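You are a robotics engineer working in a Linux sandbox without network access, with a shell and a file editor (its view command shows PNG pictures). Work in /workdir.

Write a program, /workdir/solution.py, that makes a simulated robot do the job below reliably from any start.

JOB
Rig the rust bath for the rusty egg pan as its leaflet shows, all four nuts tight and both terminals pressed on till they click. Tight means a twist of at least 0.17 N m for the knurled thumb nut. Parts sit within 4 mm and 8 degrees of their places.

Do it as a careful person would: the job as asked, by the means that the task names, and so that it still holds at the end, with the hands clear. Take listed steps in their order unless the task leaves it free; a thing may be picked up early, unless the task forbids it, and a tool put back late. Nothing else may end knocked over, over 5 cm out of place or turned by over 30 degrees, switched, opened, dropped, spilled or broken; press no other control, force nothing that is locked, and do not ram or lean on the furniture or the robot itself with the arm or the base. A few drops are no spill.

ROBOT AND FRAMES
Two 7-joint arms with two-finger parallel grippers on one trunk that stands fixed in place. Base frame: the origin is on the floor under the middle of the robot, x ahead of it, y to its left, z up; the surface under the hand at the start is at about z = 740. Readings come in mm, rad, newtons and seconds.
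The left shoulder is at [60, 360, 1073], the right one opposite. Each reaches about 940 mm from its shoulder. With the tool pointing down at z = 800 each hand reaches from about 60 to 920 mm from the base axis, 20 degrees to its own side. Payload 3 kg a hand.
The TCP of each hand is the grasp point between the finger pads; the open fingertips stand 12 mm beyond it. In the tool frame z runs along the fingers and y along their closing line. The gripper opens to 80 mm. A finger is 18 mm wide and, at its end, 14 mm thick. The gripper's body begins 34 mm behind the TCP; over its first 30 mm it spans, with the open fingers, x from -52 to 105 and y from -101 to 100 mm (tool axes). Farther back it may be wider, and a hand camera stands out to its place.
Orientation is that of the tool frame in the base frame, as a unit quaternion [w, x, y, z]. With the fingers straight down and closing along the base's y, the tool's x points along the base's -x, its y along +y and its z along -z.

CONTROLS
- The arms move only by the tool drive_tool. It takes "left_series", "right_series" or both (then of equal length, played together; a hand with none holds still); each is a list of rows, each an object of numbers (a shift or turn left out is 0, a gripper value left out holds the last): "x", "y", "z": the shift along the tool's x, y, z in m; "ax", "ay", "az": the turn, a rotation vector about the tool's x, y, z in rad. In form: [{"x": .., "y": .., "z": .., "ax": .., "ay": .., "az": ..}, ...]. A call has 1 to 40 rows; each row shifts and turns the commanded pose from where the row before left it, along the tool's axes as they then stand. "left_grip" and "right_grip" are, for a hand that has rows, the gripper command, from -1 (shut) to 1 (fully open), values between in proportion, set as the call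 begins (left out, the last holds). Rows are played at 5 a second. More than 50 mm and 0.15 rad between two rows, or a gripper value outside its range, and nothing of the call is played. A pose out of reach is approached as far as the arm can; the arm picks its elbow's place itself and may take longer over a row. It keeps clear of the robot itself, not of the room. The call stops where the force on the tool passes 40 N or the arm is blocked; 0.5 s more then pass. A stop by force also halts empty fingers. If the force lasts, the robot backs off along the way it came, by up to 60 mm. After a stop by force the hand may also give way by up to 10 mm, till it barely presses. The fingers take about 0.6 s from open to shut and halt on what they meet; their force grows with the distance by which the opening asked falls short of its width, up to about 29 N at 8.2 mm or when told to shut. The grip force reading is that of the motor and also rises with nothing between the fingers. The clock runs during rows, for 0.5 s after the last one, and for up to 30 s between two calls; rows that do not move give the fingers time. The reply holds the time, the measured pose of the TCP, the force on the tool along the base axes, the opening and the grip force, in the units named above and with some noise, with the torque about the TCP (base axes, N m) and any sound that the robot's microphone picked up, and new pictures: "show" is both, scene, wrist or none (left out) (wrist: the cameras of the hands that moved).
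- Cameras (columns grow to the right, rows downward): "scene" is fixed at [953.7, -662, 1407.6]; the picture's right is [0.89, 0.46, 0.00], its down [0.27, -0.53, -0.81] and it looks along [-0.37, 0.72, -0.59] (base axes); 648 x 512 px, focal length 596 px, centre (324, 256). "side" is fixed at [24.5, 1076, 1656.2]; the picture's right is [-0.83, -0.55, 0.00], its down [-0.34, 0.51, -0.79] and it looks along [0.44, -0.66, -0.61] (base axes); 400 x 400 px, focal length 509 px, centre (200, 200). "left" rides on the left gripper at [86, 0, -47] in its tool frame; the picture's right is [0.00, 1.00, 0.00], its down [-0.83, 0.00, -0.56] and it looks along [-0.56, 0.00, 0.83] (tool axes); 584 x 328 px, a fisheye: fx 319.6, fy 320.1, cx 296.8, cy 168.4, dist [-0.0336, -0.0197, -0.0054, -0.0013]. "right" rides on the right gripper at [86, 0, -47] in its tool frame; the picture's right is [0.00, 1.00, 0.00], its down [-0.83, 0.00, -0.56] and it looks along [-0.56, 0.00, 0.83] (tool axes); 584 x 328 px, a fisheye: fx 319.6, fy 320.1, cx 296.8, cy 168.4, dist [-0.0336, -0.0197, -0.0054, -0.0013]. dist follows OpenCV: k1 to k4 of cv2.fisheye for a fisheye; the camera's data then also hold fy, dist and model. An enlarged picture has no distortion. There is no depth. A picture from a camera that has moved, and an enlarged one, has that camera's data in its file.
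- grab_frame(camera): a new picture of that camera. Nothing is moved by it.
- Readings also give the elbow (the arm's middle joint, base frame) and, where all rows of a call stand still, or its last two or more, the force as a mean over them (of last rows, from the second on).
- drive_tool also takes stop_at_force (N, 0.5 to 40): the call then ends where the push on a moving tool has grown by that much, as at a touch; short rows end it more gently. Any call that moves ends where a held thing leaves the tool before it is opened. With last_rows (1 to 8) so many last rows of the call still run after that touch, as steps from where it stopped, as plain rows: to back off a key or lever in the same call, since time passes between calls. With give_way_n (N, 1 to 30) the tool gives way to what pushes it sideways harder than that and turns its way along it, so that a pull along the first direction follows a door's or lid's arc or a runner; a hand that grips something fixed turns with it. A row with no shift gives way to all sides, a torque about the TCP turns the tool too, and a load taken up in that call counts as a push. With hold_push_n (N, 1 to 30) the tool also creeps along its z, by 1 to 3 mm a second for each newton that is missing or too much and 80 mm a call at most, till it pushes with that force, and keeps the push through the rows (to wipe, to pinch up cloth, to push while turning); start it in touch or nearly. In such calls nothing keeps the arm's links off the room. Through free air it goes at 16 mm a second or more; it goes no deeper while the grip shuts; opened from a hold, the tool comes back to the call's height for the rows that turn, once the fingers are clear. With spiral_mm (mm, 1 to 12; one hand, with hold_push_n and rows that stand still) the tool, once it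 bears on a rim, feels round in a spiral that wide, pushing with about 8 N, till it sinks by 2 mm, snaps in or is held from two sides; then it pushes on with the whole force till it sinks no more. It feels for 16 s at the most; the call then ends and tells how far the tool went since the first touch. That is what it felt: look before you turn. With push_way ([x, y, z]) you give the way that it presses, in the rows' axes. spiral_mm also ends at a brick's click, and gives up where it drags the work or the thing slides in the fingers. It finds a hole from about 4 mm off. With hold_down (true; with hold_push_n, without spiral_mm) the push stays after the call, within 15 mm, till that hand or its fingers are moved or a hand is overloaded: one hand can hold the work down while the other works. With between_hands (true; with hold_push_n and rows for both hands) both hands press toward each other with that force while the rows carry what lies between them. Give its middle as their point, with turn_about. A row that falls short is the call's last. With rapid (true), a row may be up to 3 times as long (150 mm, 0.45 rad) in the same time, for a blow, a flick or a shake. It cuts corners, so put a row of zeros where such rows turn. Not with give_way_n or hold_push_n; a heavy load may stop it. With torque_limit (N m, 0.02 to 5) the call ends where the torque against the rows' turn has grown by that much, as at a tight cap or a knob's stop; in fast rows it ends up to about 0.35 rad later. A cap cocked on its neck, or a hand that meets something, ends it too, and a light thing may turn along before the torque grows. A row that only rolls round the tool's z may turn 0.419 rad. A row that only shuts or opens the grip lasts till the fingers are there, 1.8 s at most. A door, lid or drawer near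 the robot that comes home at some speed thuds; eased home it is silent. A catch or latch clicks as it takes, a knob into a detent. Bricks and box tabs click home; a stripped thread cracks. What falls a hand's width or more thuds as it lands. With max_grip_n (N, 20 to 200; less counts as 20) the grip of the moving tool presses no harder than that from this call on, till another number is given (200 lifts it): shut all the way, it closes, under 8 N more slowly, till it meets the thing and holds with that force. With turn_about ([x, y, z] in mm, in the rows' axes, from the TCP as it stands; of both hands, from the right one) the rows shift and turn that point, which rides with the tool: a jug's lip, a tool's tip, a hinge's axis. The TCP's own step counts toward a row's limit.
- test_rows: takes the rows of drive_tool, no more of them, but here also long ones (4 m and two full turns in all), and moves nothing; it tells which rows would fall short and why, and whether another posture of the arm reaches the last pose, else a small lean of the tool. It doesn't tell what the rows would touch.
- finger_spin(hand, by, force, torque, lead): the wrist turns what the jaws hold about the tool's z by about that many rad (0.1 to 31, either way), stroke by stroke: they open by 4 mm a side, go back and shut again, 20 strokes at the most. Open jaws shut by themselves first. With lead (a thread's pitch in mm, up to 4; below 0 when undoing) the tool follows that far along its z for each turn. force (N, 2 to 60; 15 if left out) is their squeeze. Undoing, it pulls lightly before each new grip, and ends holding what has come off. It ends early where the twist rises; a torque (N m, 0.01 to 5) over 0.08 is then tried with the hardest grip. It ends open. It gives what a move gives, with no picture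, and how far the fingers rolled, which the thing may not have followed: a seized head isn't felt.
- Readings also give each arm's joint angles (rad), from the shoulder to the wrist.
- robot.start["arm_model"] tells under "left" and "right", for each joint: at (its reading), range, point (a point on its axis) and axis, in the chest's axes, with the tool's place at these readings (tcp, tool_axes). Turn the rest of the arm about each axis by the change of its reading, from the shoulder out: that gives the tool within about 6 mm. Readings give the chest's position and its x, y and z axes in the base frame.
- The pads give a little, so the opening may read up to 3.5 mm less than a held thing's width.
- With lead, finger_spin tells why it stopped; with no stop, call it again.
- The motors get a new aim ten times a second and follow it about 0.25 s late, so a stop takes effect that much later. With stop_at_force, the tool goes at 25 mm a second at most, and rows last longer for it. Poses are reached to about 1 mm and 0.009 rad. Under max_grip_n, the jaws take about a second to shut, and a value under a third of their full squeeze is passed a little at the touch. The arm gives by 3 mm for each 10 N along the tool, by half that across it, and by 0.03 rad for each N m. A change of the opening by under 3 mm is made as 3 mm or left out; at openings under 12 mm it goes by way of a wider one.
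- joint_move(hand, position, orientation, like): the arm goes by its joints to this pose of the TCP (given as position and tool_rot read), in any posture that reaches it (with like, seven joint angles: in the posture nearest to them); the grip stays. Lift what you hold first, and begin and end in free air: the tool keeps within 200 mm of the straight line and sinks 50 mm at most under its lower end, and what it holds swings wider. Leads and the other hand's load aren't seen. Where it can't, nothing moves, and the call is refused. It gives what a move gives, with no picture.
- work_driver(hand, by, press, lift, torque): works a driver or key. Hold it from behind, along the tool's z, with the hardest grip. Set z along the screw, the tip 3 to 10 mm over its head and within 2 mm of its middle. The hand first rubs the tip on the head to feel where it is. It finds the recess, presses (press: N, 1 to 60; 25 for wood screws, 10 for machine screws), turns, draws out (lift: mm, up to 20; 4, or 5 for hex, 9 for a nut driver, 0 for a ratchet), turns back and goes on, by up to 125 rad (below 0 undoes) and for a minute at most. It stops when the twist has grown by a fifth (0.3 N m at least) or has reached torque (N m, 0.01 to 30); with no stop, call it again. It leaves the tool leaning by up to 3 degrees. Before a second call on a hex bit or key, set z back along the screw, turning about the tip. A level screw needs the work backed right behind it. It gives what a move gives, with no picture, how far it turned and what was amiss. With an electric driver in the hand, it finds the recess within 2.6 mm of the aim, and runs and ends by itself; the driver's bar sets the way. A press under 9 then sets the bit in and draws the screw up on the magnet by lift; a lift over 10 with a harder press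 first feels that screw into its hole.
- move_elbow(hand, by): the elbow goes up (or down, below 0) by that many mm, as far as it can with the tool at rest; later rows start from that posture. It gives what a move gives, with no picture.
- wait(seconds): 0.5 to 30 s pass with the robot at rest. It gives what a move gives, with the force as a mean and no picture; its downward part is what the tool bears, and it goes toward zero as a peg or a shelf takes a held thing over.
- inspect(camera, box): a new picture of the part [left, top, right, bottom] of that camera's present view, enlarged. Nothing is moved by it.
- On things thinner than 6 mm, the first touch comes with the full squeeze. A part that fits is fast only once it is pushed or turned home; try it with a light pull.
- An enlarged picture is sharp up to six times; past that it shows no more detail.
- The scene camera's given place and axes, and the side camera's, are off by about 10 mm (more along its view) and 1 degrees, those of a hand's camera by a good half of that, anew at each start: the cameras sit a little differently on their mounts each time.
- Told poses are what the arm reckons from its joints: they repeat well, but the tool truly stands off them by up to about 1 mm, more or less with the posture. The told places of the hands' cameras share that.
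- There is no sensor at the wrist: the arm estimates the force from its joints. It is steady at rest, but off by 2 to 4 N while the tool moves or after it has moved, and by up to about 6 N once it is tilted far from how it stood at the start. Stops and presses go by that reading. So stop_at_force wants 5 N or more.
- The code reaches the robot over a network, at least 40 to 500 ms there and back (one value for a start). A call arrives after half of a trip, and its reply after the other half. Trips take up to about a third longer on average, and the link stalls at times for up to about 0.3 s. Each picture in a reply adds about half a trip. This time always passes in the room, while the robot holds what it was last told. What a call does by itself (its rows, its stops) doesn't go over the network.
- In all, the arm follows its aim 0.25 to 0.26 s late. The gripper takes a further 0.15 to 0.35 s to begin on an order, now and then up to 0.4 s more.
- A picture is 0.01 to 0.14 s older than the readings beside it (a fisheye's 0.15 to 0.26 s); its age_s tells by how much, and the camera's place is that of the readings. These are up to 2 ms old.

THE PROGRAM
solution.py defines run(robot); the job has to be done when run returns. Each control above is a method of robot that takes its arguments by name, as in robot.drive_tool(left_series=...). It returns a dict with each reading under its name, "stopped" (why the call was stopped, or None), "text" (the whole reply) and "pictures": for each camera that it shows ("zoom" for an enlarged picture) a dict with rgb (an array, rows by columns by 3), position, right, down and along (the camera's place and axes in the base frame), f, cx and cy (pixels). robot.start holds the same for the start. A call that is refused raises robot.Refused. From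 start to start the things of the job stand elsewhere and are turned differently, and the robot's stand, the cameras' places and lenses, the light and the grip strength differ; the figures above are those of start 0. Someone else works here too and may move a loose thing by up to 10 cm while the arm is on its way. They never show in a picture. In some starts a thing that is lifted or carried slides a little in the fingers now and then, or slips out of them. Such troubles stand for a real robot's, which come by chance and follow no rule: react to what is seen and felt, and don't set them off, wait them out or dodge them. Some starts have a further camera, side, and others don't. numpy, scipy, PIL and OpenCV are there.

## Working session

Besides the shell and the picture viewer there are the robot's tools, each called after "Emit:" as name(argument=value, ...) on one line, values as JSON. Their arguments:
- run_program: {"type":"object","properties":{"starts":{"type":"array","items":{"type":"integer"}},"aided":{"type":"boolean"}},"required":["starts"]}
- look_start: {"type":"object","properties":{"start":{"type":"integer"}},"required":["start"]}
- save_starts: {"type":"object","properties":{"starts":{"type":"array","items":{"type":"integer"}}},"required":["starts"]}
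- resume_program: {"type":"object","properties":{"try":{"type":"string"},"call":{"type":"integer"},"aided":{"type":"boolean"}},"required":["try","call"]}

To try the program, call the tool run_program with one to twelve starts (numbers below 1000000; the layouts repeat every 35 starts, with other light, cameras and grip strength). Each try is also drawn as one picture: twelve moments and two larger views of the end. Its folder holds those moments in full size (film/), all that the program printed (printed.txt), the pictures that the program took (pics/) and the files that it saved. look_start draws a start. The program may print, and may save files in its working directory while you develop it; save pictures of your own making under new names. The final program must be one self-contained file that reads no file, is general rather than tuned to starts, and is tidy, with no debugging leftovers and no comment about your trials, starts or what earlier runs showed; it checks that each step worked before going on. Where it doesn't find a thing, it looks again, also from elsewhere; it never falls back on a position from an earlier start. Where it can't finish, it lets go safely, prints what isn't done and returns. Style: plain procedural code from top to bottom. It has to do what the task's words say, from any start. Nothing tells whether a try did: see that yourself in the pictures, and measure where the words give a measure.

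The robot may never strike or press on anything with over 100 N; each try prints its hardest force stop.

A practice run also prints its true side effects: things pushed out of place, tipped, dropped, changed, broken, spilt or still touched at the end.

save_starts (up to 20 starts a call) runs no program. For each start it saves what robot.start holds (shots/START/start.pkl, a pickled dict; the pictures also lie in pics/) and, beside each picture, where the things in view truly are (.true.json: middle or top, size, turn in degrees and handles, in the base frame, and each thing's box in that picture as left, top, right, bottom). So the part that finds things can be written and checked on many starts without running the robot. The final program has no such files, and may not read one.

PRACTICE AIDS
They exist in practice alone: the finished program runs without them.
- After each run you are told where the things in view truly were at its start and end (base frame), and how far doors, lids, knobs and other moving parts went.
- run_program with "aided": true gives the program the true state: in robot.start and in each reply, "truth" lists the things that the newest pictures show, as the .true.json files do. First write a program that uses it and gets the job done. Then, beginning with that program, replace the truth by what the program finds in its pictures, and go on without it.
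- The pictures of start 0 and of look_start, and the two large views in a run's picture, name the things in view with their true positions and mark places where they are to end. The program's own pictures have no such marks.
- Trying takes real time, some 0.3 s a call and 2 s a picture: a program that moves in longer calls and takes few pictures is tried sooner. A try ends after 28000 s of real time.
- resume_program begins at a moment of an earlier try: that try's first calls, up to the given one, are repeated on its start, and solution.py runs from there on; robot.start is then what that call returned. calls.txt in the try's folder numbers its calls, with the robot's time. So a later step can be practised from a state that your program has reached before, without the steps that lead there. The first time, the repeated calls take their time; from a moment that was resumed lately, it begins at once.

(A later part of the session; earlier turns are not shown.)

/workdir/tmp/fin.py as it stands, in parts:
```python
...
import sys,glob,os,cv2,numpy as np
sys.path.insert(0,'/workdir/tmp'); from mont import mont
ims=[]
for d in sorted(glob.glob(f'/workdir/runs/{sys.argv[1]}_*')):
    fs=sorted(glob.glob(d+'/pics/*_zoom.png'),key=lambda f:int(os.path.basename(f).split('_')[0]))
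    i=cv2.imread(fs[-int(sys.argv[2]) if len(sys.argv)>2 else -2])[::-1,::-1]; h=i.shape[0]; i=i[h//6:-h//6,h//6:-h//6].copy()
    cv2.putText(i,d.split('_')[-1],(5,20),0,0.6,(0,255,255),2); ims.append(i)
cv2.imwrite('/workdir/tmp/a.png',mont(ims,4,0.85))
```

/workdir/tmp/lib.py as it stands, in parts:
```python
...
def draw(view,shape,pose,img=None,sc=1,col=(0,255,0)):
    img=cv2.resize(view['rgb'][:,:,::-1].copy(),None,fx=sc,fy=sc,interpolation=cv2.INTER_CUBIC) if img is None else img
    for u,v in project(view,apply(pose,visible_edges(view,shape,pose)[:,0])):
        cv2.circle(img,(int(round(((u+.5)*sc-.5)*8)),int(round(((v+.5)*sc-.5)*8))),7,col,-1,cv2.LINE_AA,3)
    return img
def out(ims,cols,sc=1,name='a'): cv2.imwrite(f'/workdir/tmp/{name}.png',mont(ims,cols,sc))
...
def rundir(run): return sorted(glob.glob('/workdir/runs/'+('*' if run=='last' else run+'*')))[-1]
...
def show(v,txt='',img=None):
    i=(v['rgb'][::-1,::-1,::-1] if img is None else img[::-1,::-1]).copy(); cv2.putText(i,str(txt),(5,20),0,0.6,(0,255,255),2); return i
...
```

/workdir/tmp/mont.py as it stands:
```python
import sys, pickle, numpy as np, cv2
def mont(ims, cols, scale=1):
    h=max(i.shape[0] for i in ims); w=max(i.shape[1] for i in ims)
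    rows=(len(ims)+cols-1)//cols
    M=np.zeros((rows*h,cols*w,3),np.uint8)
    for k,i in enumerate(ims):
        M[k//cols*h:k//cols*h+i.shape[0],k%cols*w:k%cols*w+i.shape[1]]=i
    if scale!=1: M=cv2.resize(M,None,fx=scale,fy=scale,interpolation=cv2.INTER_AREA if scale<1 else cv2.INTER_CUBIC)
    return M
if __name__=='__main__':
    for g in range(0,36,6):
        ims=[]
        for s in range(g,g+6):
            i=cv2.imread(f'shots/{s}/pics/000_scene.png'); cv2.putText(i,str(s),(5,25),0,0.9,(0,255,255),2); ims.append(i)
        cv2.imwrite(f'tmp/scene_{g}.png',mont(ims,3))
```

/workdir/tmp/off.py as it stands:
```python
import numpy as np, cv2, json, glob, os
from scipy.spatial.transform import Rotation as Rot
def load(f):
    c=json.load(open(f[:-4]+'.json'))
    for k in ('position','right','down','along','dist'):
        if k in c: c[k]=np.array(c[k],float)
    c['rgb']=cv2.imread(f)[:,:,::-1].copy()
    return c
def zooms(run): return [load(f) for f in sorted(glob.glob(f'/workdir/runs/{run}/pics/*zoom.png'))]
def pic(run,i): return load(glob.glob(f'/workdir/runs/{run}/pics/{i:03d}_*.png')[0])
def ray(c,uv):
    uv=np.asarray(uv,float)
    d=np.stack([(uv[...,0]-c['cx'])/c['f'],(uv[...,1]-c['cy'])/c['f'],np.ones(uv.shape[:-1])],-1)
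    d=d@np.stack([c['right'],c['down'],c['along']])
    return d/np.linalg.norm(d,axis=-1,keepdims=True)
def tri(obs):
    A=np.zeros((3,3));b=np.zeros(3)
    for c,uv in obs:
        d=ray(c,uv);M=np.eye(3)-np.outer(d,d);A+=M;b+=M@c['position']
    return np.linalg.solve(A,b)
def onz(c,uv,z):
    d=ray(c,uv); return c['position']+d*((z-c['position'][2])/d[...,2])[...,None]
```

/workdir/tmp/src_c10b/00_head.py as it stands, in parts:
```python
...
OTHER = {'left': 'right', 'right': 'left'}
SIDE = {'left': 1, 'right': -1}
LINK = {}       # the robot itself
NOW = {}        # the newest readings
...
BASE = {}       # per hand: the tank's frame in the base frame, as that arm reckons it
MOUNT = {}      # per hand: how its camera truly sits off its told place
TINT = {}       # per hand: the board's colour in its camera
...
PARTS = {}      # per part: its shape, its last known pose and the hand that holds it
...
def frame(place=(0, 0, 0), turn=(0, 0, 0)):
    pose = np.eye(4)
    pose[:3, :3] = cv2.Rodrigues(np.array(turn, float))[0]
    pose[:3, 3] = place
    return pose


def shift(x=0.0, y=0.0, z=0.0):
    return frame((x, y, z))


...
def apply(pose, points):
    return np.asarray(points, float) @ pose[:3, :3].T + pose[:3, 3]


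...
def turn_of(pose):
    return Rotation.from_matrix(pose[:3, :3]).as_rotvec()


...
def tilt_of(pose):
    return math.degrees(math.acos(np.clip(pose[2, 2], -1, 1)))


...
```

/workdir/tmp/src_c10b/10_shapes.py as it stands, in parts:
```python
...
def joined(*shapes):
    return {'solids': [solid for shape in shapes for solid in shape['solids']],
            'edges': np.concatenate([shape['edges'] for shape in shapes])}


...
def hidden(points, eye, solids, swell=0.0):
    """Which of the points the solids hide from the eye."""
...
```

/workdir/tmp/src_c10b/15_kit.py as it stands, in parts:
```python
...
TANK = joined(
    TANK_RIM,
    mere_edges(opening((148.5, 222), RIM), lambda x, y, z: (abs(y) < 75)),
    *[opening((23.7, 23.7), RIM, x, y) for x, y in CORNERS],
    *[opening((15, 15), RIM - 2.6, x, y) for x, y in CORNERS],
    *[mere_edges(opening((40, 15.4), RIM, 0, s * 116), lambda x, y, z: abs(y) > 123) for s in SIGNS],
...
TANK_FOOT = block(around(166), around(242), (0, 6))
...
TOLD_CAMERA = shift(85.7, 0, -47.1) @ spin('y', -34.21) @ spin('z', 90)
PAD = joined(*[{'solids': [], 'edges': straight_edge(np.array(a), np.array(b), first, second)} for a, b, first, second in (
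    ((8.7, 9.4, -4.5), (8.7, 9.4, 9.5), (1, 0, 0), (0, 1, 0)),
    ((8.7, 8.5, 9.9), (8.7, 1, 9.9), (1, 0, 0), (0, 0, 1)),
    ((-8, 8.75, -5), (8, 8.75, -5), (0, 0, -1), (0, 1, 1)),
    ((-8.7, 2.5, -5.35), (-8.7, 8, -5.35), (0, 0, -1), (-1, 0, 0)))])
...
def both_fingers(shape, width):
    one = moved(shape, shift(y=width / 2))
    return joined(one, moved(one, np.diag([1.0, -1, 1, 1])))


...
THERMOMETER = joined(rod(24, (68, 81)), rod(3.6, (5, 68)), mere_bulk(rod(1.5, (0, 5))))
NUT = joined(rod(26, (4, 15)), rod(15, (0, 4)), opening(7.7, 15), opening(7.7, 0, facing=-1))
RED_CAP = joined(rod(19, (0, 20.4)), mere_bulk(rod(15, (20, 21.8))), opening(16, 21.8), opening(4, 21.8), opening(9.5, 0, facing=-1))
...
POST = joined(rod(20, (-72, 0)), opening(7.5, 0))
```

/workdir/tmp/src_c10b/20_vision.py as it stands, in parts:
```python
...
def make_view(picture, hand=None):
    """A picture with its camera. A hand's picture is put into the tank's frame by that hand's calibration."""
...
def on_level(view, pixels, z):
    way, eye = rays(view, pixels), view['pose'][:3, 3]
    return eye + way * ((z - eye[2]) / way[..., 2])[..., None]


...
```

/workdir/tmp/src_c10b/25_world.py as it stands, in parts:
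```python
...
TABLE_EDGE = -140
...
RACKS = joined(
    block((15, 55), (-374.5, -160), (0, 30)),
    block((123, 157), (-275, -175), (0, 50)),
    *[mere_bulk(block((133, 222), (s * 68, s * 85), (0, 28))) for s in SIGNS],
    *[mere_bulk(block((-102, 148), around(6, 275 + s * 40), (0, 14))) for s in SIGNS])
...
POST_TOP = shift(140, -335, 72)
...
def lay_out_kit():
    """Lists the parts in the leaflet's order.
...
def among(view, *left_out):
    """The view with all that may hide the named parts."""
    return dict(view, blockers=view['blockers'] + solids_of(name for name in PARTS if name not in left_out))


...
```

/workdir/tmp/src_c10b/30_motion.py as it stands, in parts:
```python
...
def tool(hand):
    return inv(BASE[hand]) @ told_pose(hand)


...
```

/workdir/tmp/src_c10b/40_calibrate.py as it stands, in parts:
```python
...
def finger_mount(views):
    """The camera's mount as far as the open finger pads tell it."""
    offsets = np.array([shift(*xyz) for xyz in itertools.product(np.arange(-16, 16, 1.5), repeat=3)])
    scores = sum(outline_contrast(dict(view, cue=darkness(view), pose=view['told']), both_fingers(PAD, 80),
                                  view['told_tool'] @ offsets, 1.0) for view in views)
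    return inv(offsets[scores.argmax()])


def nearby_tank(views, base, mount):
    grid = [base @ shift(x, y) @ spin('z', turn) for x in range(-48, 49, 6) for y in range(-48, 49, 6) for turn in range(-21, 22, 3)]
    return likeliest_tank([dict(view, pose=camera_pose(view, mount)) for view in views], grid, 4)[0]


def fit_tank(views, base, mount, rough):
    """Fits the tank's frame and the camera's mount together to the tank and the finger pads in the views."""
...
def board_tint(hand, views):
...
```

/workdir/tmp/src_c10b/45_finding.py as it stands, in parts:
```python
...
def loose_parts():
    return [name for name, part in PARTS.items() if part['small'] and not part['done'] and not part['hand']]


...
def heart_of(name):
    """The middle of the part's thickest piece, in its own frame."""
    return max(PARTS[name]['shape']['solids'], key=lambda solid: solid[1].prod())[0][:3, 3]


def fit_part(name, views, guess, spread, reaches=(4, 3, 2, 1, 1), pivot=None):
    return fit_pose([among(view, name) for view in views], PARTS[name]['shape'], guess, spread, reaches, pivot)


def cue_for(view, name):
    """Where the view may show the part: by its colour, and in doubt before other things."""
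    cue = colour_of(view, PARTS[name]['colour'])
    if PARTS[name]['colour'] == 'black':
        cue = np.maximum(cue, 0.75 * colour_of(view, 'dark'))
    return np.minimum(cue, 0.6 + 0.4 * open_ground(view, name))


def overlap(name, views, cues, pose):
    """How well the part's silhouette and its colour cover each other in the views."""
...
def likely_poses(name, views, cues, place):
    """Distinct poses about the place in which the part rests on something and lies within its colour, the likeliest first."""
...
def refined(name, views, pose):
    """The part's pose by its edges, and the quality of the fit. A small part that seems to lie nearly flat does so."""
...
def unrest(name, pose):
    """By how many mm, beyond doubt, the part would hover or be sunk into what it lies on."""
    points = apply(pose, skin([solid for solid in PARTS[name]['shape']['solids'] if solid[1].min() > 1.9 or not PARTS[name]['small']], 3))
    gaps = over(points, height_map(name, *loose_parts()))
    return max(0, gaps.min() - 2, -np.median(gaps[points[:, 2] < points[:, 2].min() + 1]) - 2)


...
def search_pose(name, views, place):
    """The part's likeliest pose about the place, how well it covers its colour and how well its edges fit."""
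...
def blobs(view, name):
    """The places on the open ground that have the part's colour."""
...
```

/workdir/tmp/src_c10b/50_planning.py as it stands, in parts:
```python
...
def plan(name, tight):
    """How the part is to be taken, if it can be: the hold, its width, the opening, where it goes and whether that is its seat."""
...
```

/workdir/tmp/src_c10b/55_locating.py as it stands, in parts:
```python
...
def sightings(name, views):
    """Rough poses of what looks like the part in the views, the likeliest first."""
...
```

```bash
cd /workdir && cat > tmp/pv.py <<'EOF'
# pv.py RUN cols scale a b : zoom pictures of a final-build run by call number
import sys,glob,os,cv2
sys.path.insert(0,'/workdir/tmp'); from mont import mont
d=sorted(glob.glob(f'/workdir/runs/{sys.argv[1]}*'))[-1]
num=lambda f:int(os.path.basename(f).split('_')[0])
a=sys.argv[4]
fs=sorted(glob.glob(d+'/pics/*_zoom.png'),key=num)
fs=[f for f in fs if (num(f) in map(int,a.split(',')) if ',' in a else int(a)<=num(f)<=int(sys.argv[5]))]
ims=[]
for f in fs:
    i=cv2.imread(f)[::-1,::-1].copy(); cv2.putText(i,str(num(f)),(5,40),0,1.4,(0,255,255),3); ims.append(i)
cv2.imwrite('/workdir/tmp/a.png',mont(ims,int(sys.argv[2]),float(sys.argv[3]))); print([num(f) for f in fs])
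EOF
python3 tmp/pv.py 034_start213 7 0.33 255 400
```

```text
[257, 263, 268, 271, 274, 279, 283, 289, 293, 296, 305, 308, 313, 316, 319, 322, 327, 331, 335, 338, 342, 345, 348, 352, 357, 361, 364, 367, 371, 375, 379, 383, 386, 390, 393, 397]
```

View /workdir/tmp/a.png

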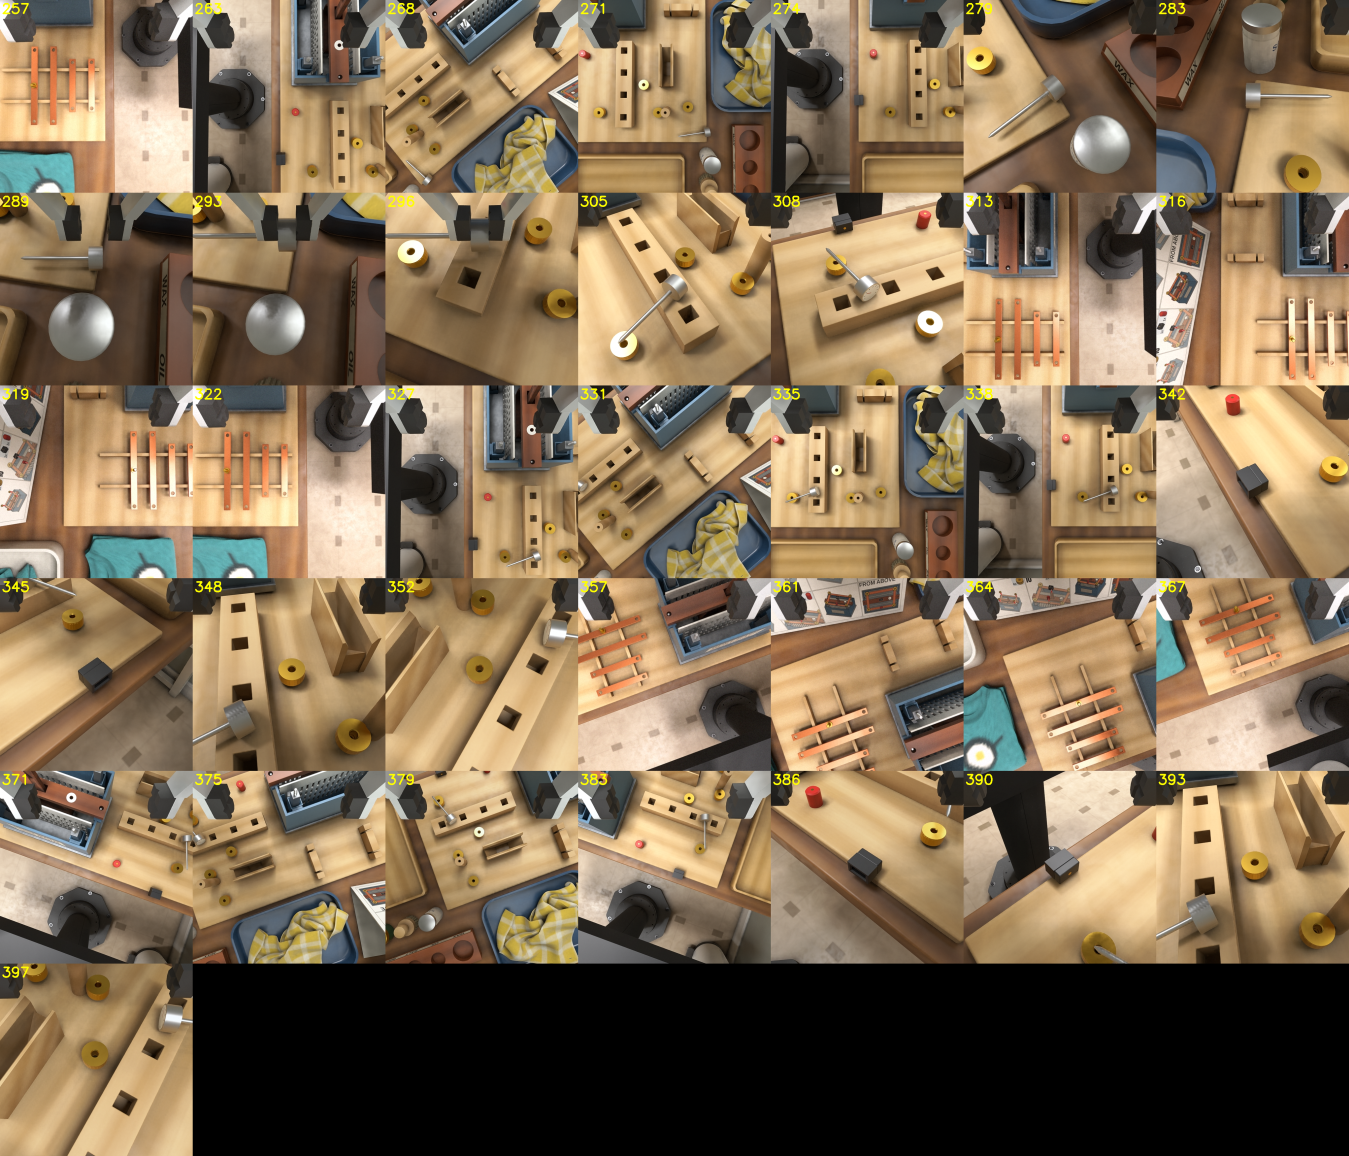

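```bash
cd /workdir && ls runs/034_start220/pics/*_zoom.png | sed 's/.*\///;s/_zoom.png//' | sort -n | tail -32 | tr '\n' ' '; python3 tmp/pv.py 034_start220 7 0.33 478 530
```

```text
486 490 493 502 505 509 513 515 519 527 531 536 541 545 548 556 560 564 573 576 579 582 587 591 596 599 605 608 613 616 622 625 [481, 486, 490, 493, 502, 505, 509, 513, 515, 519, 527]
```

View /workdir/tmp/a.png

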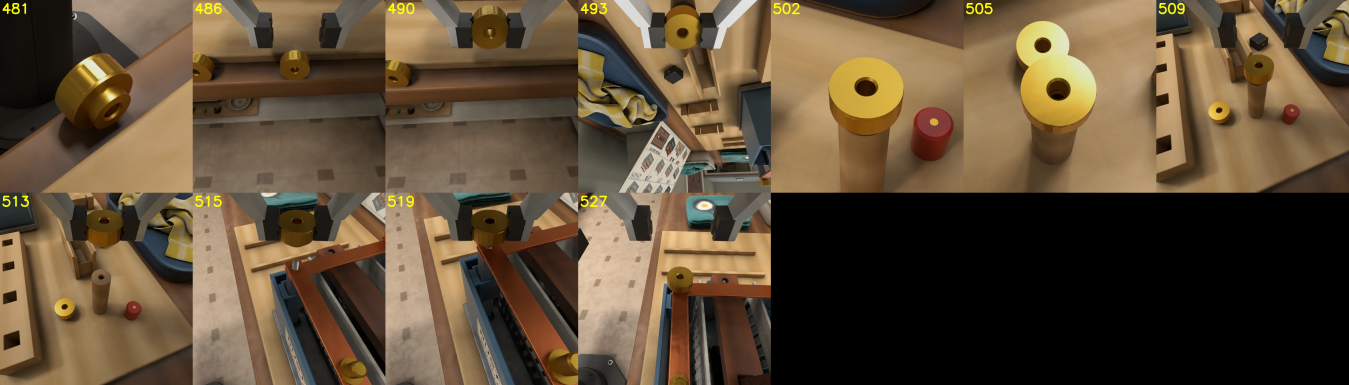

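```bash
cd /workdir && python3 tmp/pv.py 034_start220 5 0.42 531 582
```

```text
[531, 536, 541, 545, 548, 556, 560, 564, 573, 576, 579, 582]
```

View /workdir/tmp/a.png

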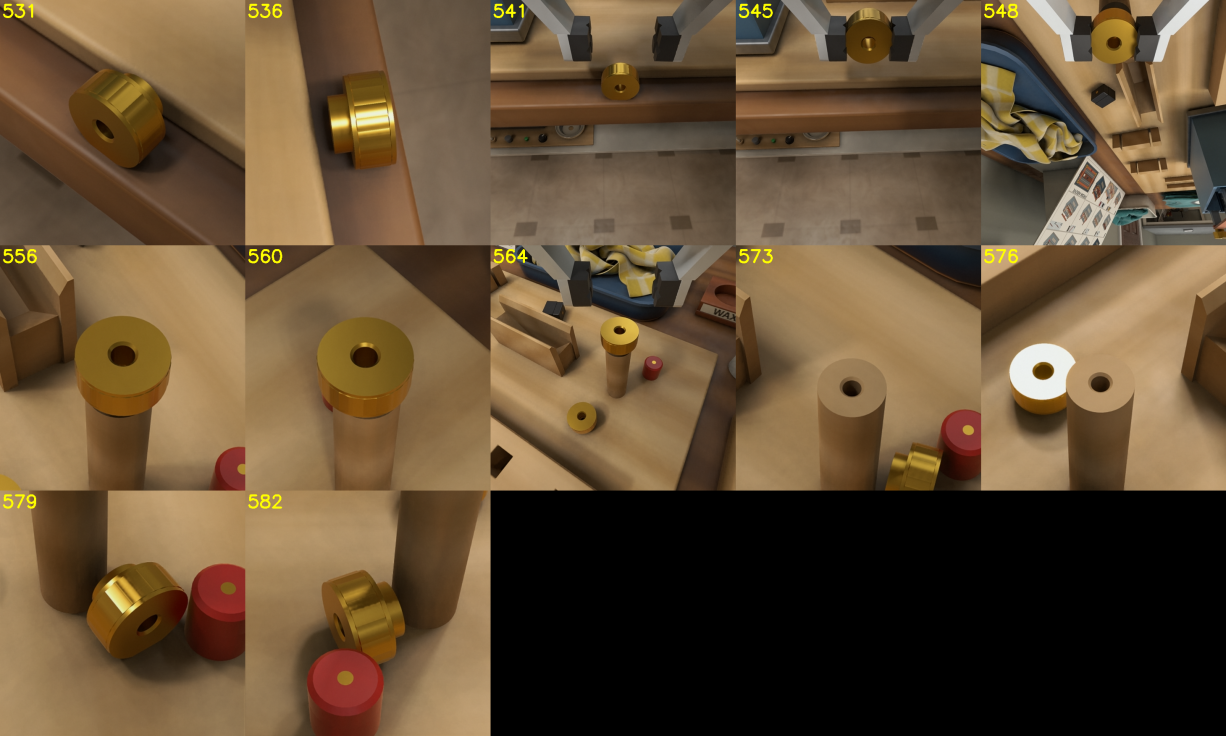

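```bash
cd /workdir && grep -n finger_spin runs/034_start222/calls.txt | tr '\n' ' '; python3 tmp/pv.py 034_start222 7 0.33 560 665
```

```text
484:484 1008.5 s finger_spin 485:485 1071.4 s finger_spin 486:486 1108.5 s finger_spin 549:549 1319.1 s finger_spin 550:550 1382.5 s finger_spin 551:551 1418.7 s finger_spin 640:640 1676.3 s finger_spin 641:641 1740.8 s finger_spin 642:642 1777.8 s finger_spin [563, 567, 572, 576, 579, 588, 591, 595, 599, 601, 605, 613, 617, 621, 627, 631, 643, 648, 653, 656, 659, 662]
```

View /workdir/tmp/a.png

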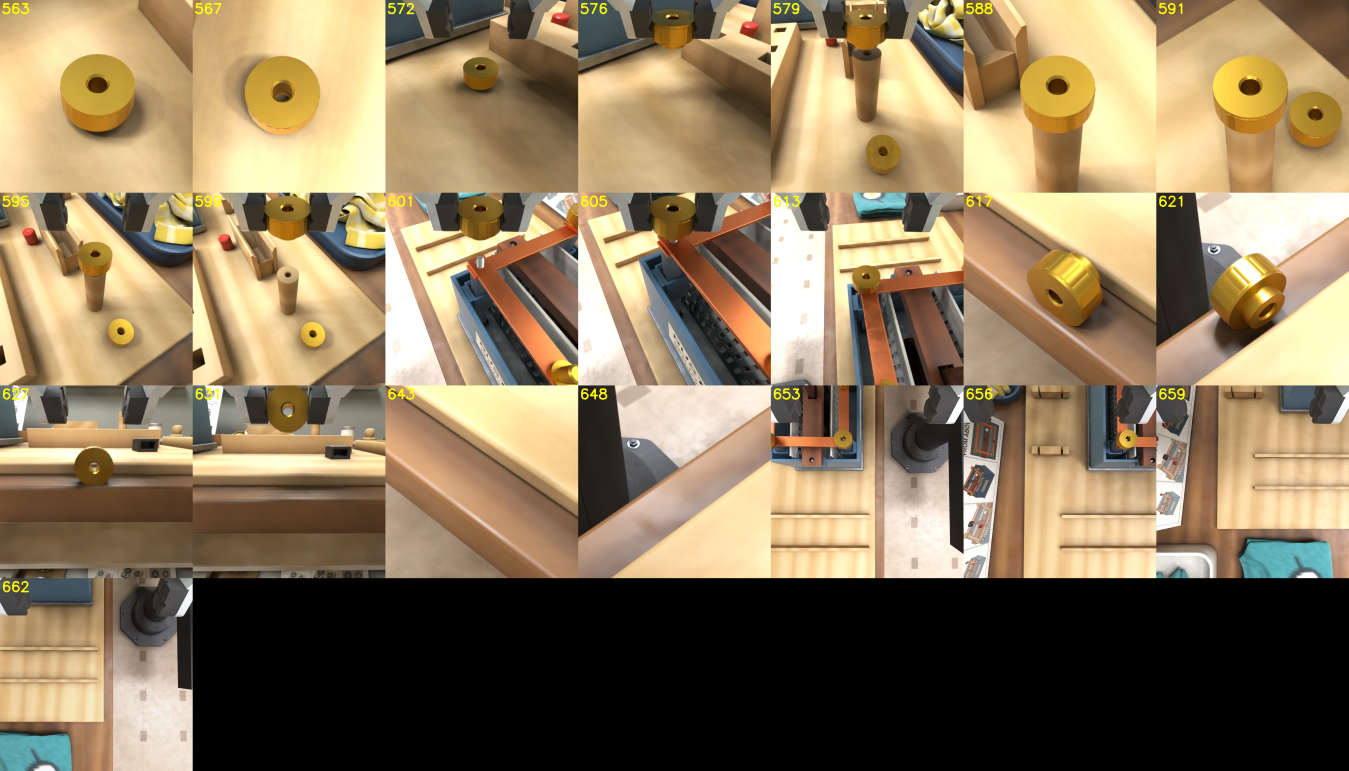

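```bash
cd /workdir && cat tmp/pl3.py; cat tmp/mc.py; cat > tmp/fv.py <<'EOF'
# views of a final-build run, calibrated offline. setup(run, origin); fview(n, hand)
exec(open('/workdir/tmp/lib.py').read())
class _R: pass
LINK['robot']=_R(); LINK['robot'].start=pickle.load(open(sorted(glob.glob('/workdir/shots/*/start.pkl'))[0],'rb'))
FV={}
def fview(n,hand='right',w=80):
    p=json.load(open(f"{FV['d']}/pics/{n:03d}_zoom.json")); p['rgb']=cv2.imread(f"{FV['d']}/pics/{n:03d}_zoom.png")[:,:,::-1].copy()
    cam=frame(p['position']); cam[:3,:3]=Rotation.from_matrix(np.column_stack([p['right'],p['down'],p['along']])).as_matrix()
    T=cam@inv(TOLD_CAMERA); x,y,z,ww=Rotation.from_matrix(T[:3,:3]).as_quat()
    NOW.update({hand+'_position':T[:3,3],hand+'_tool_rot':[ww,x,y,z],hand+'_gripper_width':w,
      OTHER[hand]+'_position':[400,630*SIDE[OTHER[hand]],1100],OTHER[hand]+'_tool_rot':[0,0,1,0],OTHER[hand]+'_gripper_width':80})
    return make_view(p,hand)
def setup(run,org):
    FV['d']=d=rundir(run); lay_out_kit()
    ns=sorted(int(os.path.basename(f).split('_')[0]) for f in glob.glob(d+'/pics/*_zoom.png'))
    if os.path.exists(d+'/cal.pkl'):
        for a,b in zip((BASE,MOUNT,TINT),pickle.load(open(d+'/cal.pkl','rb'))): a.update(b)
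        return ns
    for h in OTHER: BASE[h]=shift(*org,752); MOUNT[h]=np.eye(4)
    for h,k in (('left',ns[:4]),('right',ns[4:8])):
        views=[fview(n,h) for n in k]; m=finger_mount(views)
        b,m,_=fit_tank(views,nearby_tank(views,BASE[h],m),m,True); b,m,q=fit_tank(views,b,m,False)
        BASE[h],MOUNT[h]=b,m; TINT[h]=board_tint(h,views); print(h,q,b[:3,3])
    pickle.dump((BASE,MOUNT,TINT),open(d+'/cal.pkl','wb')); return ns
def seated(upto):
    for n,p in PARTS.items():
        if n==upto: break
        p.update(pose=p['seat'],done=True)
EOF
cat > tmp/t11a.py <<'EOF'
exec(open('/workdir/tmp/fv.py').read())
setup('034_start213',(510,155)); seated('thermometer')
name='thermometer'; views=[fview(305),fview(308)]; place=np.array([35,-322.5,42.])
cues=[cue_for(v,name) for v in views]
seeds=likely_poses(name,views,cues,place)
for s in seeds[:6]:
    T,q=refined(name,views,s); print(apply(s,heart_of(name)),s[:3,2],'ov',round(overlap(name,views,cues,s),2),'->',apply(T,heart_of(name)),T[:3,2],round(q,2),round(overlap(name,views,cues,T),2),unrest(name,T))
T,c,q=search_pose(name,views,place); print(apply(T,heart_of(name)),T[:3,2],c,q)
out([show(v,'',draw(v,THERMOMETER,T)) for v in views]+[cv2.cvtColor((255*c[::-1,::-1]).astype(np.uint8),cv2.COLOR_GRAY2BGR) for c in cues],4,0.55)
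EOF
python3 tmp/t11a.py
```

```text
# planner harness from a search file: world(run, call)
exec(open('/workdir/tmp/lib.py').read())
def world(run,n):
    state(run,'bridge'); d,vs=load_search(rundir(run)+f'/search_{int(n):04d}.pkl'); PARTS[d['name']]['pose']=d['result']; PARTS[d['name']]['taker']='left' if apply(BASE['right'], d['place'])[1] > 150 else 'right'
    return d['name']
import types
LINK['robot']=types.SimpleNamespace(start=pickle.load(open('/workdir/shots/0/start.pkl','rb')),Refused=KeyError)
def reachable(hand,*goals): return True
def park(h): pass
def topview(name,tools=(),size=0,r=150,sc=1.7,txt=''):
    c=apply(PARTS[name]['pose'],heart_of(name))[:2]; H=height_map(); o=np.rint(c-MAP_CORNER).astype(int)
    h=H[o[1]-r:o[1]+r,o[0]-r:o[0]+r]; img=cv2.applyColorMap(np.clip((h+14)*1.7,0,255).astype(np.uint8),cv2.COLORMAP_TURBO)
    img=cv2.resize(img,None,fx=sc,fy=sc,interpolation=cv2.INTER_NEAREST)
    for T in tools:
        for s in moved(joined(both_fingers(FINGER,size),PALM),T)['solids'][:12]:
            p=skin([s],5)[:,:2]; cv2.polylines(img,[cv2.convexHull(np.rint((p-MAP_CORNER-o+r)*sc).astype(np.int32))],True,(255,255,255),1)
    img=img[::-1].copy(); cv2.putText(img,txt,(5,20),0,0.5,(255,255,255),2); return img
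# Monte-Carlo of the planner over the board: mc.py name count seed
exec(open('/workdir/tmp/pl3.py').read())
name=sys.argv[1]; rng=np.random.default_rng(int(sys.argv[3])); state('025_start46','bridge'); rows=[]
B0={h:BASE[h].copy() for h in BASE}
while len(rows)<int(sys.argv[2]):
    lay_out_kit()
    for n,p in PARTS.items():
        if n==name: break
        if not p['done']: p.update(done=True,pose=p['seat'])
    org=rng.uniform((360,5),(560,205))
    for h in BASE: BASE[h]=shift(org[0],org[1],752)
    part=PARTS[name]; side={'thermometer':spin('x',90),'black cap':spin('y',90)}.get(name,np.eye(4) if rng.random()<.7 else spin('x',90))
    body=skin(part['shape']['solids'],3); c=rng.uniform((-115,-415),(235,160))
    T=spin('z',rng.uniform(0,360))@side@frame(-heart_of(name)); T=shift(*c,-apply(T,body)[:,2].min())@T
    H=swollen(height_map(name),int(sys.argv[4]) if len(sys.argv)>4 else 8)
    if over(apply(T,body)*[1,1,0],H).min()<-1 or abs(c[0])<85 and abs(c[1])<125: continue
    part['pose']=T; part['taker']='left' if org[1]+c[1]>150 else 'right'
    t=time.time(); r='easy' if plan(name,False) else 'tight' if plan(name,True) else None
    if r is None:
        try: plan_drag(name); r='drag'
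        except Trouble: r='NONE'
    rows.append((r,c,T,org))
    if r in('drag','NONE'): print(r,np.round(c),np.round(T[:3,2],2),np.round(org),flush=True)
import collections; print(name,collections.Counter(r[0] for r in rows))
pickle.dump(rows,open(f'/workdir/tmp/mc_{name[:3]}.pkl','wb'))
left 0.9042089985486212 [510.81 154.83 751.69]
right 0.7871311078858249 [510.67 154.67 752.21]
[  35.17 -321.32   39.71] [0.94 0.33 0.  ] ov 0.31 -> [  34.65 -322.15   41.03] [0.94 0.35 0.  ] 0.78 0.3 0
[  33.77 -323.17   43.35] [ 0.8   0.46 -0.38] ov 0.31 -> [  33.53 -323.57   43.09] [ 0.82  0.46 -0.35] 0.49 0.31 0
[  34.31 -322.49   40.71] [0.91 0.14 0.38] ov 0.3 -> [  33.44 -322.78   41.15] [0.91 0.16 0.37] 0.54 0.27 0
[  36.29 -325.95   52.65] [ 0.7  -0.06  0.71] ov 0.27 -> [  37.58 -325.59   51.93] [ 0.7  -0.06  0.71] 0.35 0.25 6.934004586960093
[  32.4  -324.35   42.1 ] [ 0.51  0.49 -0.71] ov 0.25 -> [  34.14 -322.71   41.91] [ 0.5  0.5 -0.7] 0.46 0.26 0
[  34.4  -323.06   41.63] [-0.84 -0.54  0.  ] ov 0.2 -> [  33.85 -322.46   41.64] [-0.86 -0.52  0.  ] 0.28 0.2 0
[  34.65 -322.15   41.03] [0.94 0.35 0.  ] 0.2960113507813197 0.7836719726646498
```

View /workdir/tmp/a.png

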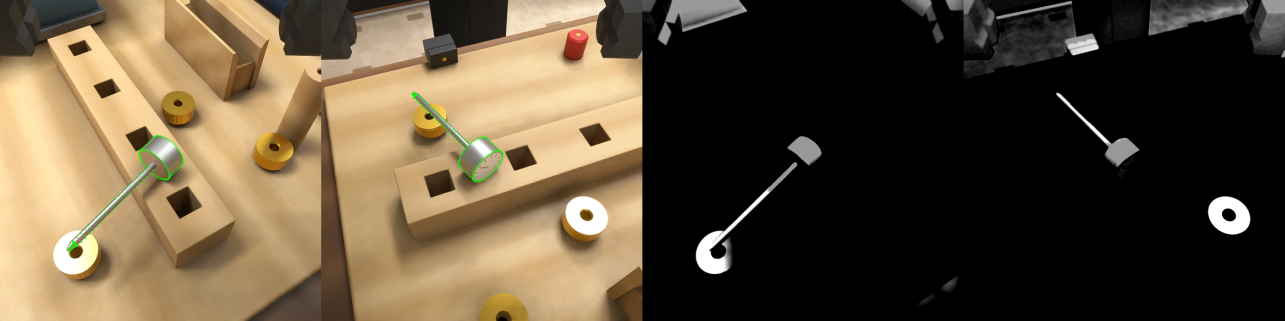

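```bash
cd /workdir && nproc && cp -r src tmp/src_c11a
cat > tmp/t11b.py <<'EOF'
exec(open('/workdir/tmp/fv.py').read())
def reachable(hand,*goals): return True
def park(h): pass
setup('034_start220',(560,55)); seated('nut 3')
views=[fview(579),fview(582)]
T,c,q=search_pose('nut 3',views,np.array([150,-350,13.])); print(apply(T,heart_of('nut 3')),T[:3,2],c,q); PARTS['nut 3']['pose']=T
R,c,q=search_pose('red cap',views,np.array([170,-355,10.])); print(apply(R,heart_of('red cap')),R[:3,2],c,q)
PARTS['nut 4']['pose']=shift(95,-324,0)
pickle.dump((T,R),open('/workdir/tmp/w220.pkl','wb'))
for red in (R,None):
    PARTS['red cap']['pose']=red
    for tight in (False,True):
        t=time.time(); w=plan('nut 3',tight); print('red' if red is not None else 'no red',tight,w and (w[1],w[3][:3,3],180-tilt_of(PARTS['nut 3']['pose']@w[0])),round(time.time()-t,1))
PARTS['red cap']['pose']=R
for tight in (False,True):
    w=plan('red cap',tight); print('cap',tight,w and (w[1],w[3][:3,3],180-tilt_of(PARTS['red cap']['pose']@w[0])))
EOF
python3 tmp/t11b.py
cat > tmp/t11c.py <<'EOF'
exec(open('/workdir/tmp/fv.py').read())
setup('034_start213',(510,155)); seated('thermometer')
_og=open_ground
def og2(view,name):
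    size = view['rgb'].shape[0]
    pixels = np.stack(np.meshgrid(*[np.arange(1.5, size, 4)] * 2), -1)
    points = on_level(view, pixels, -2).reshape(-1, 3)
    free = ~hidden(points, view['pose'][:3, 3], among(view, name, 'racks', *loose_parts())['blockers'], 2) & (points[:, 0] > TABLE_EDGE)
    return cv2.resize(free.reshape(pixels.shape[:2]).astype(np.float32), (size, size))
views=[fview(n) for n in (327,331,335,338)]
for og in (_og,og2):
    open_ground=og
    for name in ('thermometer','nut 1','black cap','red cap'):
        print(og.__name__,name,[len(blobs(v,name)) for v in views],*[np.round(apply(T,heart_of(name))) for T in sightings(name,views)])
EOF
python3 tmp/t11c.py
```

```text
2
left 0.786972761082531 [558.23  56.4  751.11]
right 0.8831869397993265 [558.78  55.88 751.43]
[ 151.08 -357.37    4.33] [-0.  0. -1.] 0.5705346789645511 0.3256197725193644
[ 178.38 -360.13   -4.3 ] [ 0. -0.  1.] 0.8248233705246253 0.861904761904762
red False None 7.3
red True (25.6, array([ 135.25, -343.23,   84.87]), 30.060255080638512) 12.5
no red False None 8.5
no red True (25.6, array([ 135.25, -343.23,   84.87]), 29.10351367559491) 13.2
cap False None
cap True None
open_ground thermometer [1, 0, 1, 1] [-114. -311.   10.] [  78. -268.    6.]
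open_ground nut 1 [4, 3, 4, 3] [ 118. -340.   11.] [  81. -270.    9.] [ 194. -327.    5.] [ -32. -343.    5.]
open_ground black cap [1, 0, 0, 1] [-114. -310.    8.]
open_ground red cap [1, 0, 1, 1] [ -75. -189.   10.]
og2 thermometer [2, 1, 2, 2] [  50. -323.    7.] [  17. -326.   11.] [-114. -311.   10.] [  78. -268.    6.]
og2 nut 1 [5, 6, 8, 3] [ 118. -340.   11.] [ 194. -327.    5.] [  83. -270.    6.] [ -32. -343.    5.] [ 136. -222.   61.] [  43. -330.   42.] [198. -91.  25.] [  10. -318.    7.] [160. -90.  24.] [  33. -190.   42.] [ 141. -213.    3.] [   9. -351.   11.]
og2 black cap [1, 0, 0, 1] [-114. -310.    8.]
og2 red cap [1, 0, 1, 1] [ -75. -189.   10.]
```

```bash
cd /workdir && cat > tmp/t11d.py <<'EOF'
exec(open('/workdir/tmp/fv.py').read())
setup('034_start220',(560,55)); seated('nut 3')
T,R=pickle.load(open('/workdir/tmp/w220.pkl','rb'))
print(MOUNT['right'][:3,3],np.degrees(turn_of(MOUNT['right'])))
ims=[]
for n in (573,576,579,582):
    v=fview(n); print(n,v['f'],v['cx'],v['cy'],v['pose'][:3,3],v['pose'][:3,2])
    i=draw(v,POST,POST_TOP); i=draw(v,NUT,T,i,col=(255,0,255)); i=draw(v,RED_CAP,R,i,col=(255,255,0)); ims.append(show(v,n,i))
out(ims,4,0.55)
EOF
python3 tmp/t11d.py
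```

```text
[4.88 5.07 4.11] [-0.08  0.23 -0.2 ]
573 1719.9 335.6 310.6 [  52.75 -403.56  236.39] [ 0.43  0.35 -0.83]
576 1719.9 341.4 311.0 [ 223.88 -411.98  235.62] [-0.43  0.36 -0.83]
579 1719.9 346.7 311.0 [ 126.07 -462.96  164.33] [ 0.09  0.55 -0.83]
582 1686.7 340.4 310.7 [ 262.57 -360.15  163.38] [-0.56  0.   -0.83]
```

View /workdir/tmp/a.png

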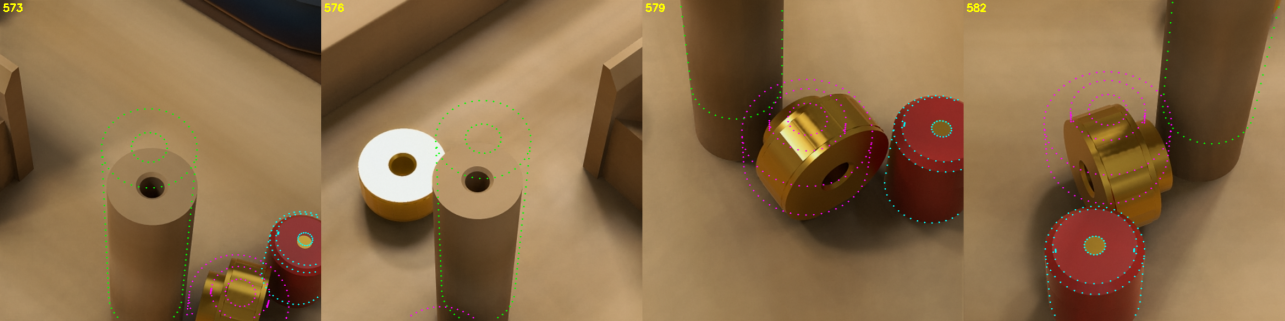

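```bash
cd /workdir && cat > tmp/t11d.py <<'EOF'
exec(open('/workdir/tmp/fv.py').read())
ns=setup('034_start220',(560,55))
for n in ns[4:8]+[527,515]:
    v=fview(n); T,q=fit_part('tank',[v],np.eye(4),(3,3,3,0,0,0.003),(6,4,2.5,1.5,1,1)); print(n,T[:3,3],round(q,2),v['pose'][:3,3])
for a,b in ((573,576),(556,560),(502,505)):
    vs=[fview(a),fview(b)]
    for z in (0,-7,-14):
        if a==573: T,q=fit_part('post',vs,shift(z=z)@POST_TOP,(2,2,3,0,0,0))
        else: T,q=fit_part('nut 1',vs,shift(z=z)@POST_TOP,(2,2,3,0,0,0))
        print(a,z,T[:3,3],round(q,2))
for f in ('000_right','000_left'):
    print(json.load(open(FV['d']+f'/pics/{f}.json')))
print(open(FV['d']+'/pics/573_zoom.json').read()); print(open(FV['d']+'/pics/556_zoom.json').read())
EOF
python3 tmp/t11d.py
```

```text
15 [0.13 0.01 0.1 ] 0.99 [ 66.67  31.83 369.3 ]
18 [-0.09 -0.02  0.16] 0.79 [ -23.2  -125.69  318.09]
20 [-0.03 -0.09 -0.04] 0.87 [-19.66  79.68 332.14]
23 [-0.13 -0.08 -0.11] 0.85 [151.58 103.42 330.62]
527 [-0.92  0.5   0.7 ] 0.22 [-58.93  -2.73 268.28]
515 [-1.34 -1.1  -0.78] 0.2 [-92.91   5.59 242.91]
573 0 [ 139.77 -336.18   70.18] 0.44
573 -7 [ 139.75 -336.18   65.48] 0.46
573 -14 [ 139.78 -336.19   58.2 ] 0.74
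556 0 [ 141.07 -335.22   71.46] 0.19
556 -7 [ 140.05 -334.29   62.06] 0.51
556 -14 [ 141.3  -336.07   58.13] 0.69
502 0 [ 139.96 -336.36   71.55] 0.26
502 -7 [ 139.18 -336.53   61.69] 0.53
502 -14 [ 142.05 -335.46   56.85] 0.54
{'position': [499.7, -323.0, 1175.9], 'right': [0.0006, 1.0, -0.0008], 'down': [0.8275, -0.0, 0.5614], 'along': [0.5614, -0.001, -0.8275], 'f': 319.6, 'cx': 296.8, 'cy': 168.4, 'fy': 320.1, 'dist': [-0.0336, -0.0197, -0.0054, -0.0013], 'model': 'fisheye', 'age_s': 0.194}
{'position': [449.7, 224.9, 1101.0], 'right': [-0.0013, 1.0, 0.0002], 'down': [0.8277, 0.0009, 0.5611], 'along': [0.5611, 0.0009, -0.8277], 'f': 319.6, 'cx': 296.8, 'cy': 168.4, 'fy': 320.1, 'dist': [-0.0336, -0.0197, -0.0054, -0.0013], 'model': 'fisheye', 'age_s': 0.21}
{"position": [618.8, -348.2, 991.6], "right": [-0.6396, 0.7687, -0.0052], "down": [0.6351, 0.5322, 0.5599], "along": [0.4332, 0.3547, -0.8286], "f": 1719.9, "cx": 335.6, "cy": 310.6, "age_s": 0.215}
{"position": [647.4, -372.6, 991.5], "right": [-0.8635, 0.5045, 0.0044], "down": [0.4198, 0.7138, 0.5606], "along": [0.2797, 0.4858, -0.8281], "f": 1719.9, "cx": 335.6, "cy": 310.6, "age_s": 0.196}
```

```bash
cd /workdir && cat > tmp/t11d.py <<'EOF'
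exec(open('/workdir/tmp/fv.py').read())
for run,org in (('034_start220',(560,55)),('034_start222',(510,155)),('034_start213',(510,155))):
    ns=setup(run,org); print(run,MOUNT['right'][:3,3],np.degrees(turn_of(MOUNT['right'])),ns[:12])
    near=[]
    for n in ns[8:]:
        p=json.load(open(FV['d']+f'/pics/{n:03d}_zoom.json')); d=apply(BASE['right'],(140,-335,36))-p['position']
        if norm(np.cross(d,p['along']))<8 and p['f']>800: near.append(n)
    vs=[fview(n) for n in near[:2]]; print(near[:2],[(v['f'],v['cx'],v['cy'],v['pose'][:3,3]) for v in vs])
    for z in (0,-7,-14):
        T,q=fit_part('post',vs,shift(z=z)@POST_TOP,(2,2,3,0,0,0)); print('  ',z,T[:3,3],round(q,2))
    if '220' in run:
        ims=[]
        for n in ns[4:8]:
            v=fview(n); i=draw(v,joined(TANK,TANK_FOOT),np.eye(4)); i=draw(dict(v,blockers=[]),both_fingers(PAD,80),tool('right'),i,col=(255,0,255)); i=draw(v,RACKS,np.eye(4),i,col=(255,255,0)); ims.append(show(v,n,i))
        out(ims[1:3],2,1)
EOF
python3 tmp/t11d.py
```

```text
034_start220 [4.88 5.07 4.11] [-0.08  0.23 -0.2 ] [4, 6, 9, 11, 15, 18, 20, 23, 28, 32, 35, 37]
[259, 262] [(984.3, 315.5, 303.7, array([  32.33, -371.47,  188.89])), (982.8, 322.5, 296.6, array([ 198.5 , -364.85,  214.46]))]
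   0 [ 141.32 -335.52   71.26] 0.33
   -7 [ 140.78 -335.69   65.08] 0.31
   -14 [ 141.29 -335.51   57.82] 0.57
left 0.8543634715918023 [509.95 154.56 751.7 ]
right 0.865680048811817 [509.22 155.03 751.77]
034_start222 [-3.81 -0.9   5.09] [ 0.54  0.82 -0.14] [4, 6, 9, 11, 16, 20, 22, 25, 33, 35, 42, 43]
[254, 258] [(905.3, 281.3, 289.8, array([  44.35, -370.45,  190.24])), (905.9, 288.0, 289.8, array([ 191.93, -423.29,  189.95]))]
   0 [ 140.9  -334.77   71.96] 0.91
   -7 [ 140.86 -334.74   63.79] 0.53
   -14 [ 140.84 -334.73   56.84] 0.46
034_start213 [ 5.15 -1.75 -9.06] [-0.34  0.49 -0.14] [4, 6, 9, 11, 15, 19, 22, 24, 32, 35, 41, 42]
[240, 244] [(988.0, 287.6, 293.1, array([  35.48, -375.22,  202.17])), (987.3, 290.9, 293.1, array([ 197.5 , -430.79,  202.06]))]
   0 [ 139.88 -334.86   71.86] 0.88
   -7 [ 139.89 -334.85   63.73] 0.53
   -14 [ 139.89 -334.85   56.15] 0.48
```

View /workdir/tmp/a.png

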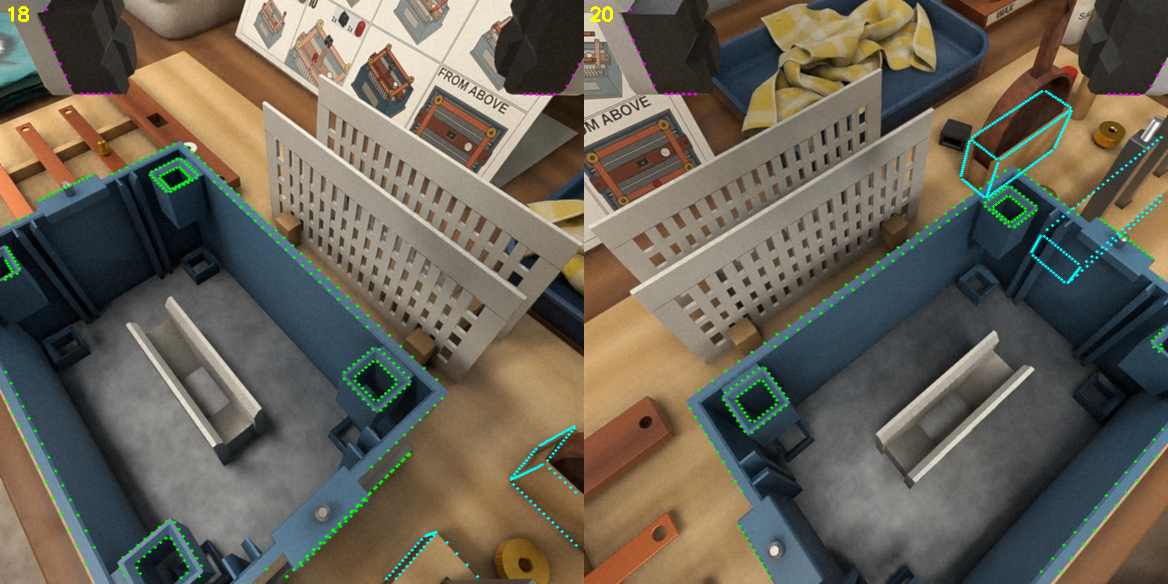

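```bash
cd /workdir && rm runs/034_start220/cal.pkl && sed -i 's/def setup(run,org):/def setup(run,org,skip=0):/; s/ns\[:4\]),(.right.,ns\[4:8\])/ns[skip:skip+4]),("right",ns[skip+4:skip+8])/' tmp/fv.py && sed -i 's/(560,55))/(560,55),4)/' tmp/t11b.py && python3 tmp/t11b.py
```

```text
left 0.8831869397993265 [558.78  55.88 751.43]
right 0.8283462592307402 [558.54  56.01 751.03]
[ 154.54 -359.09    4.67] [-0.  0. -1.] 0.5383535733442892 0.34959732394568893
[ 178.19 -360.54   -4.25] [0. 0. 1.] 0.837941345823557 0.87052011315074
red False (25.6, array([ 135.25, -343.23,   84.87]), 20.00000000008049) 8.5
red True (25.6, array([  27.72, -316.39,   42.87]), 25.82445028243049) 12.3
no red False (25.6, array([ 135.25, -343.23,   84.87]), 20.00000000007074) 7.8
no red True (25.6, array([  27.72, -316.39,   42.87]), 25.937534315183626) 12.4
cap False None
cap True None
```

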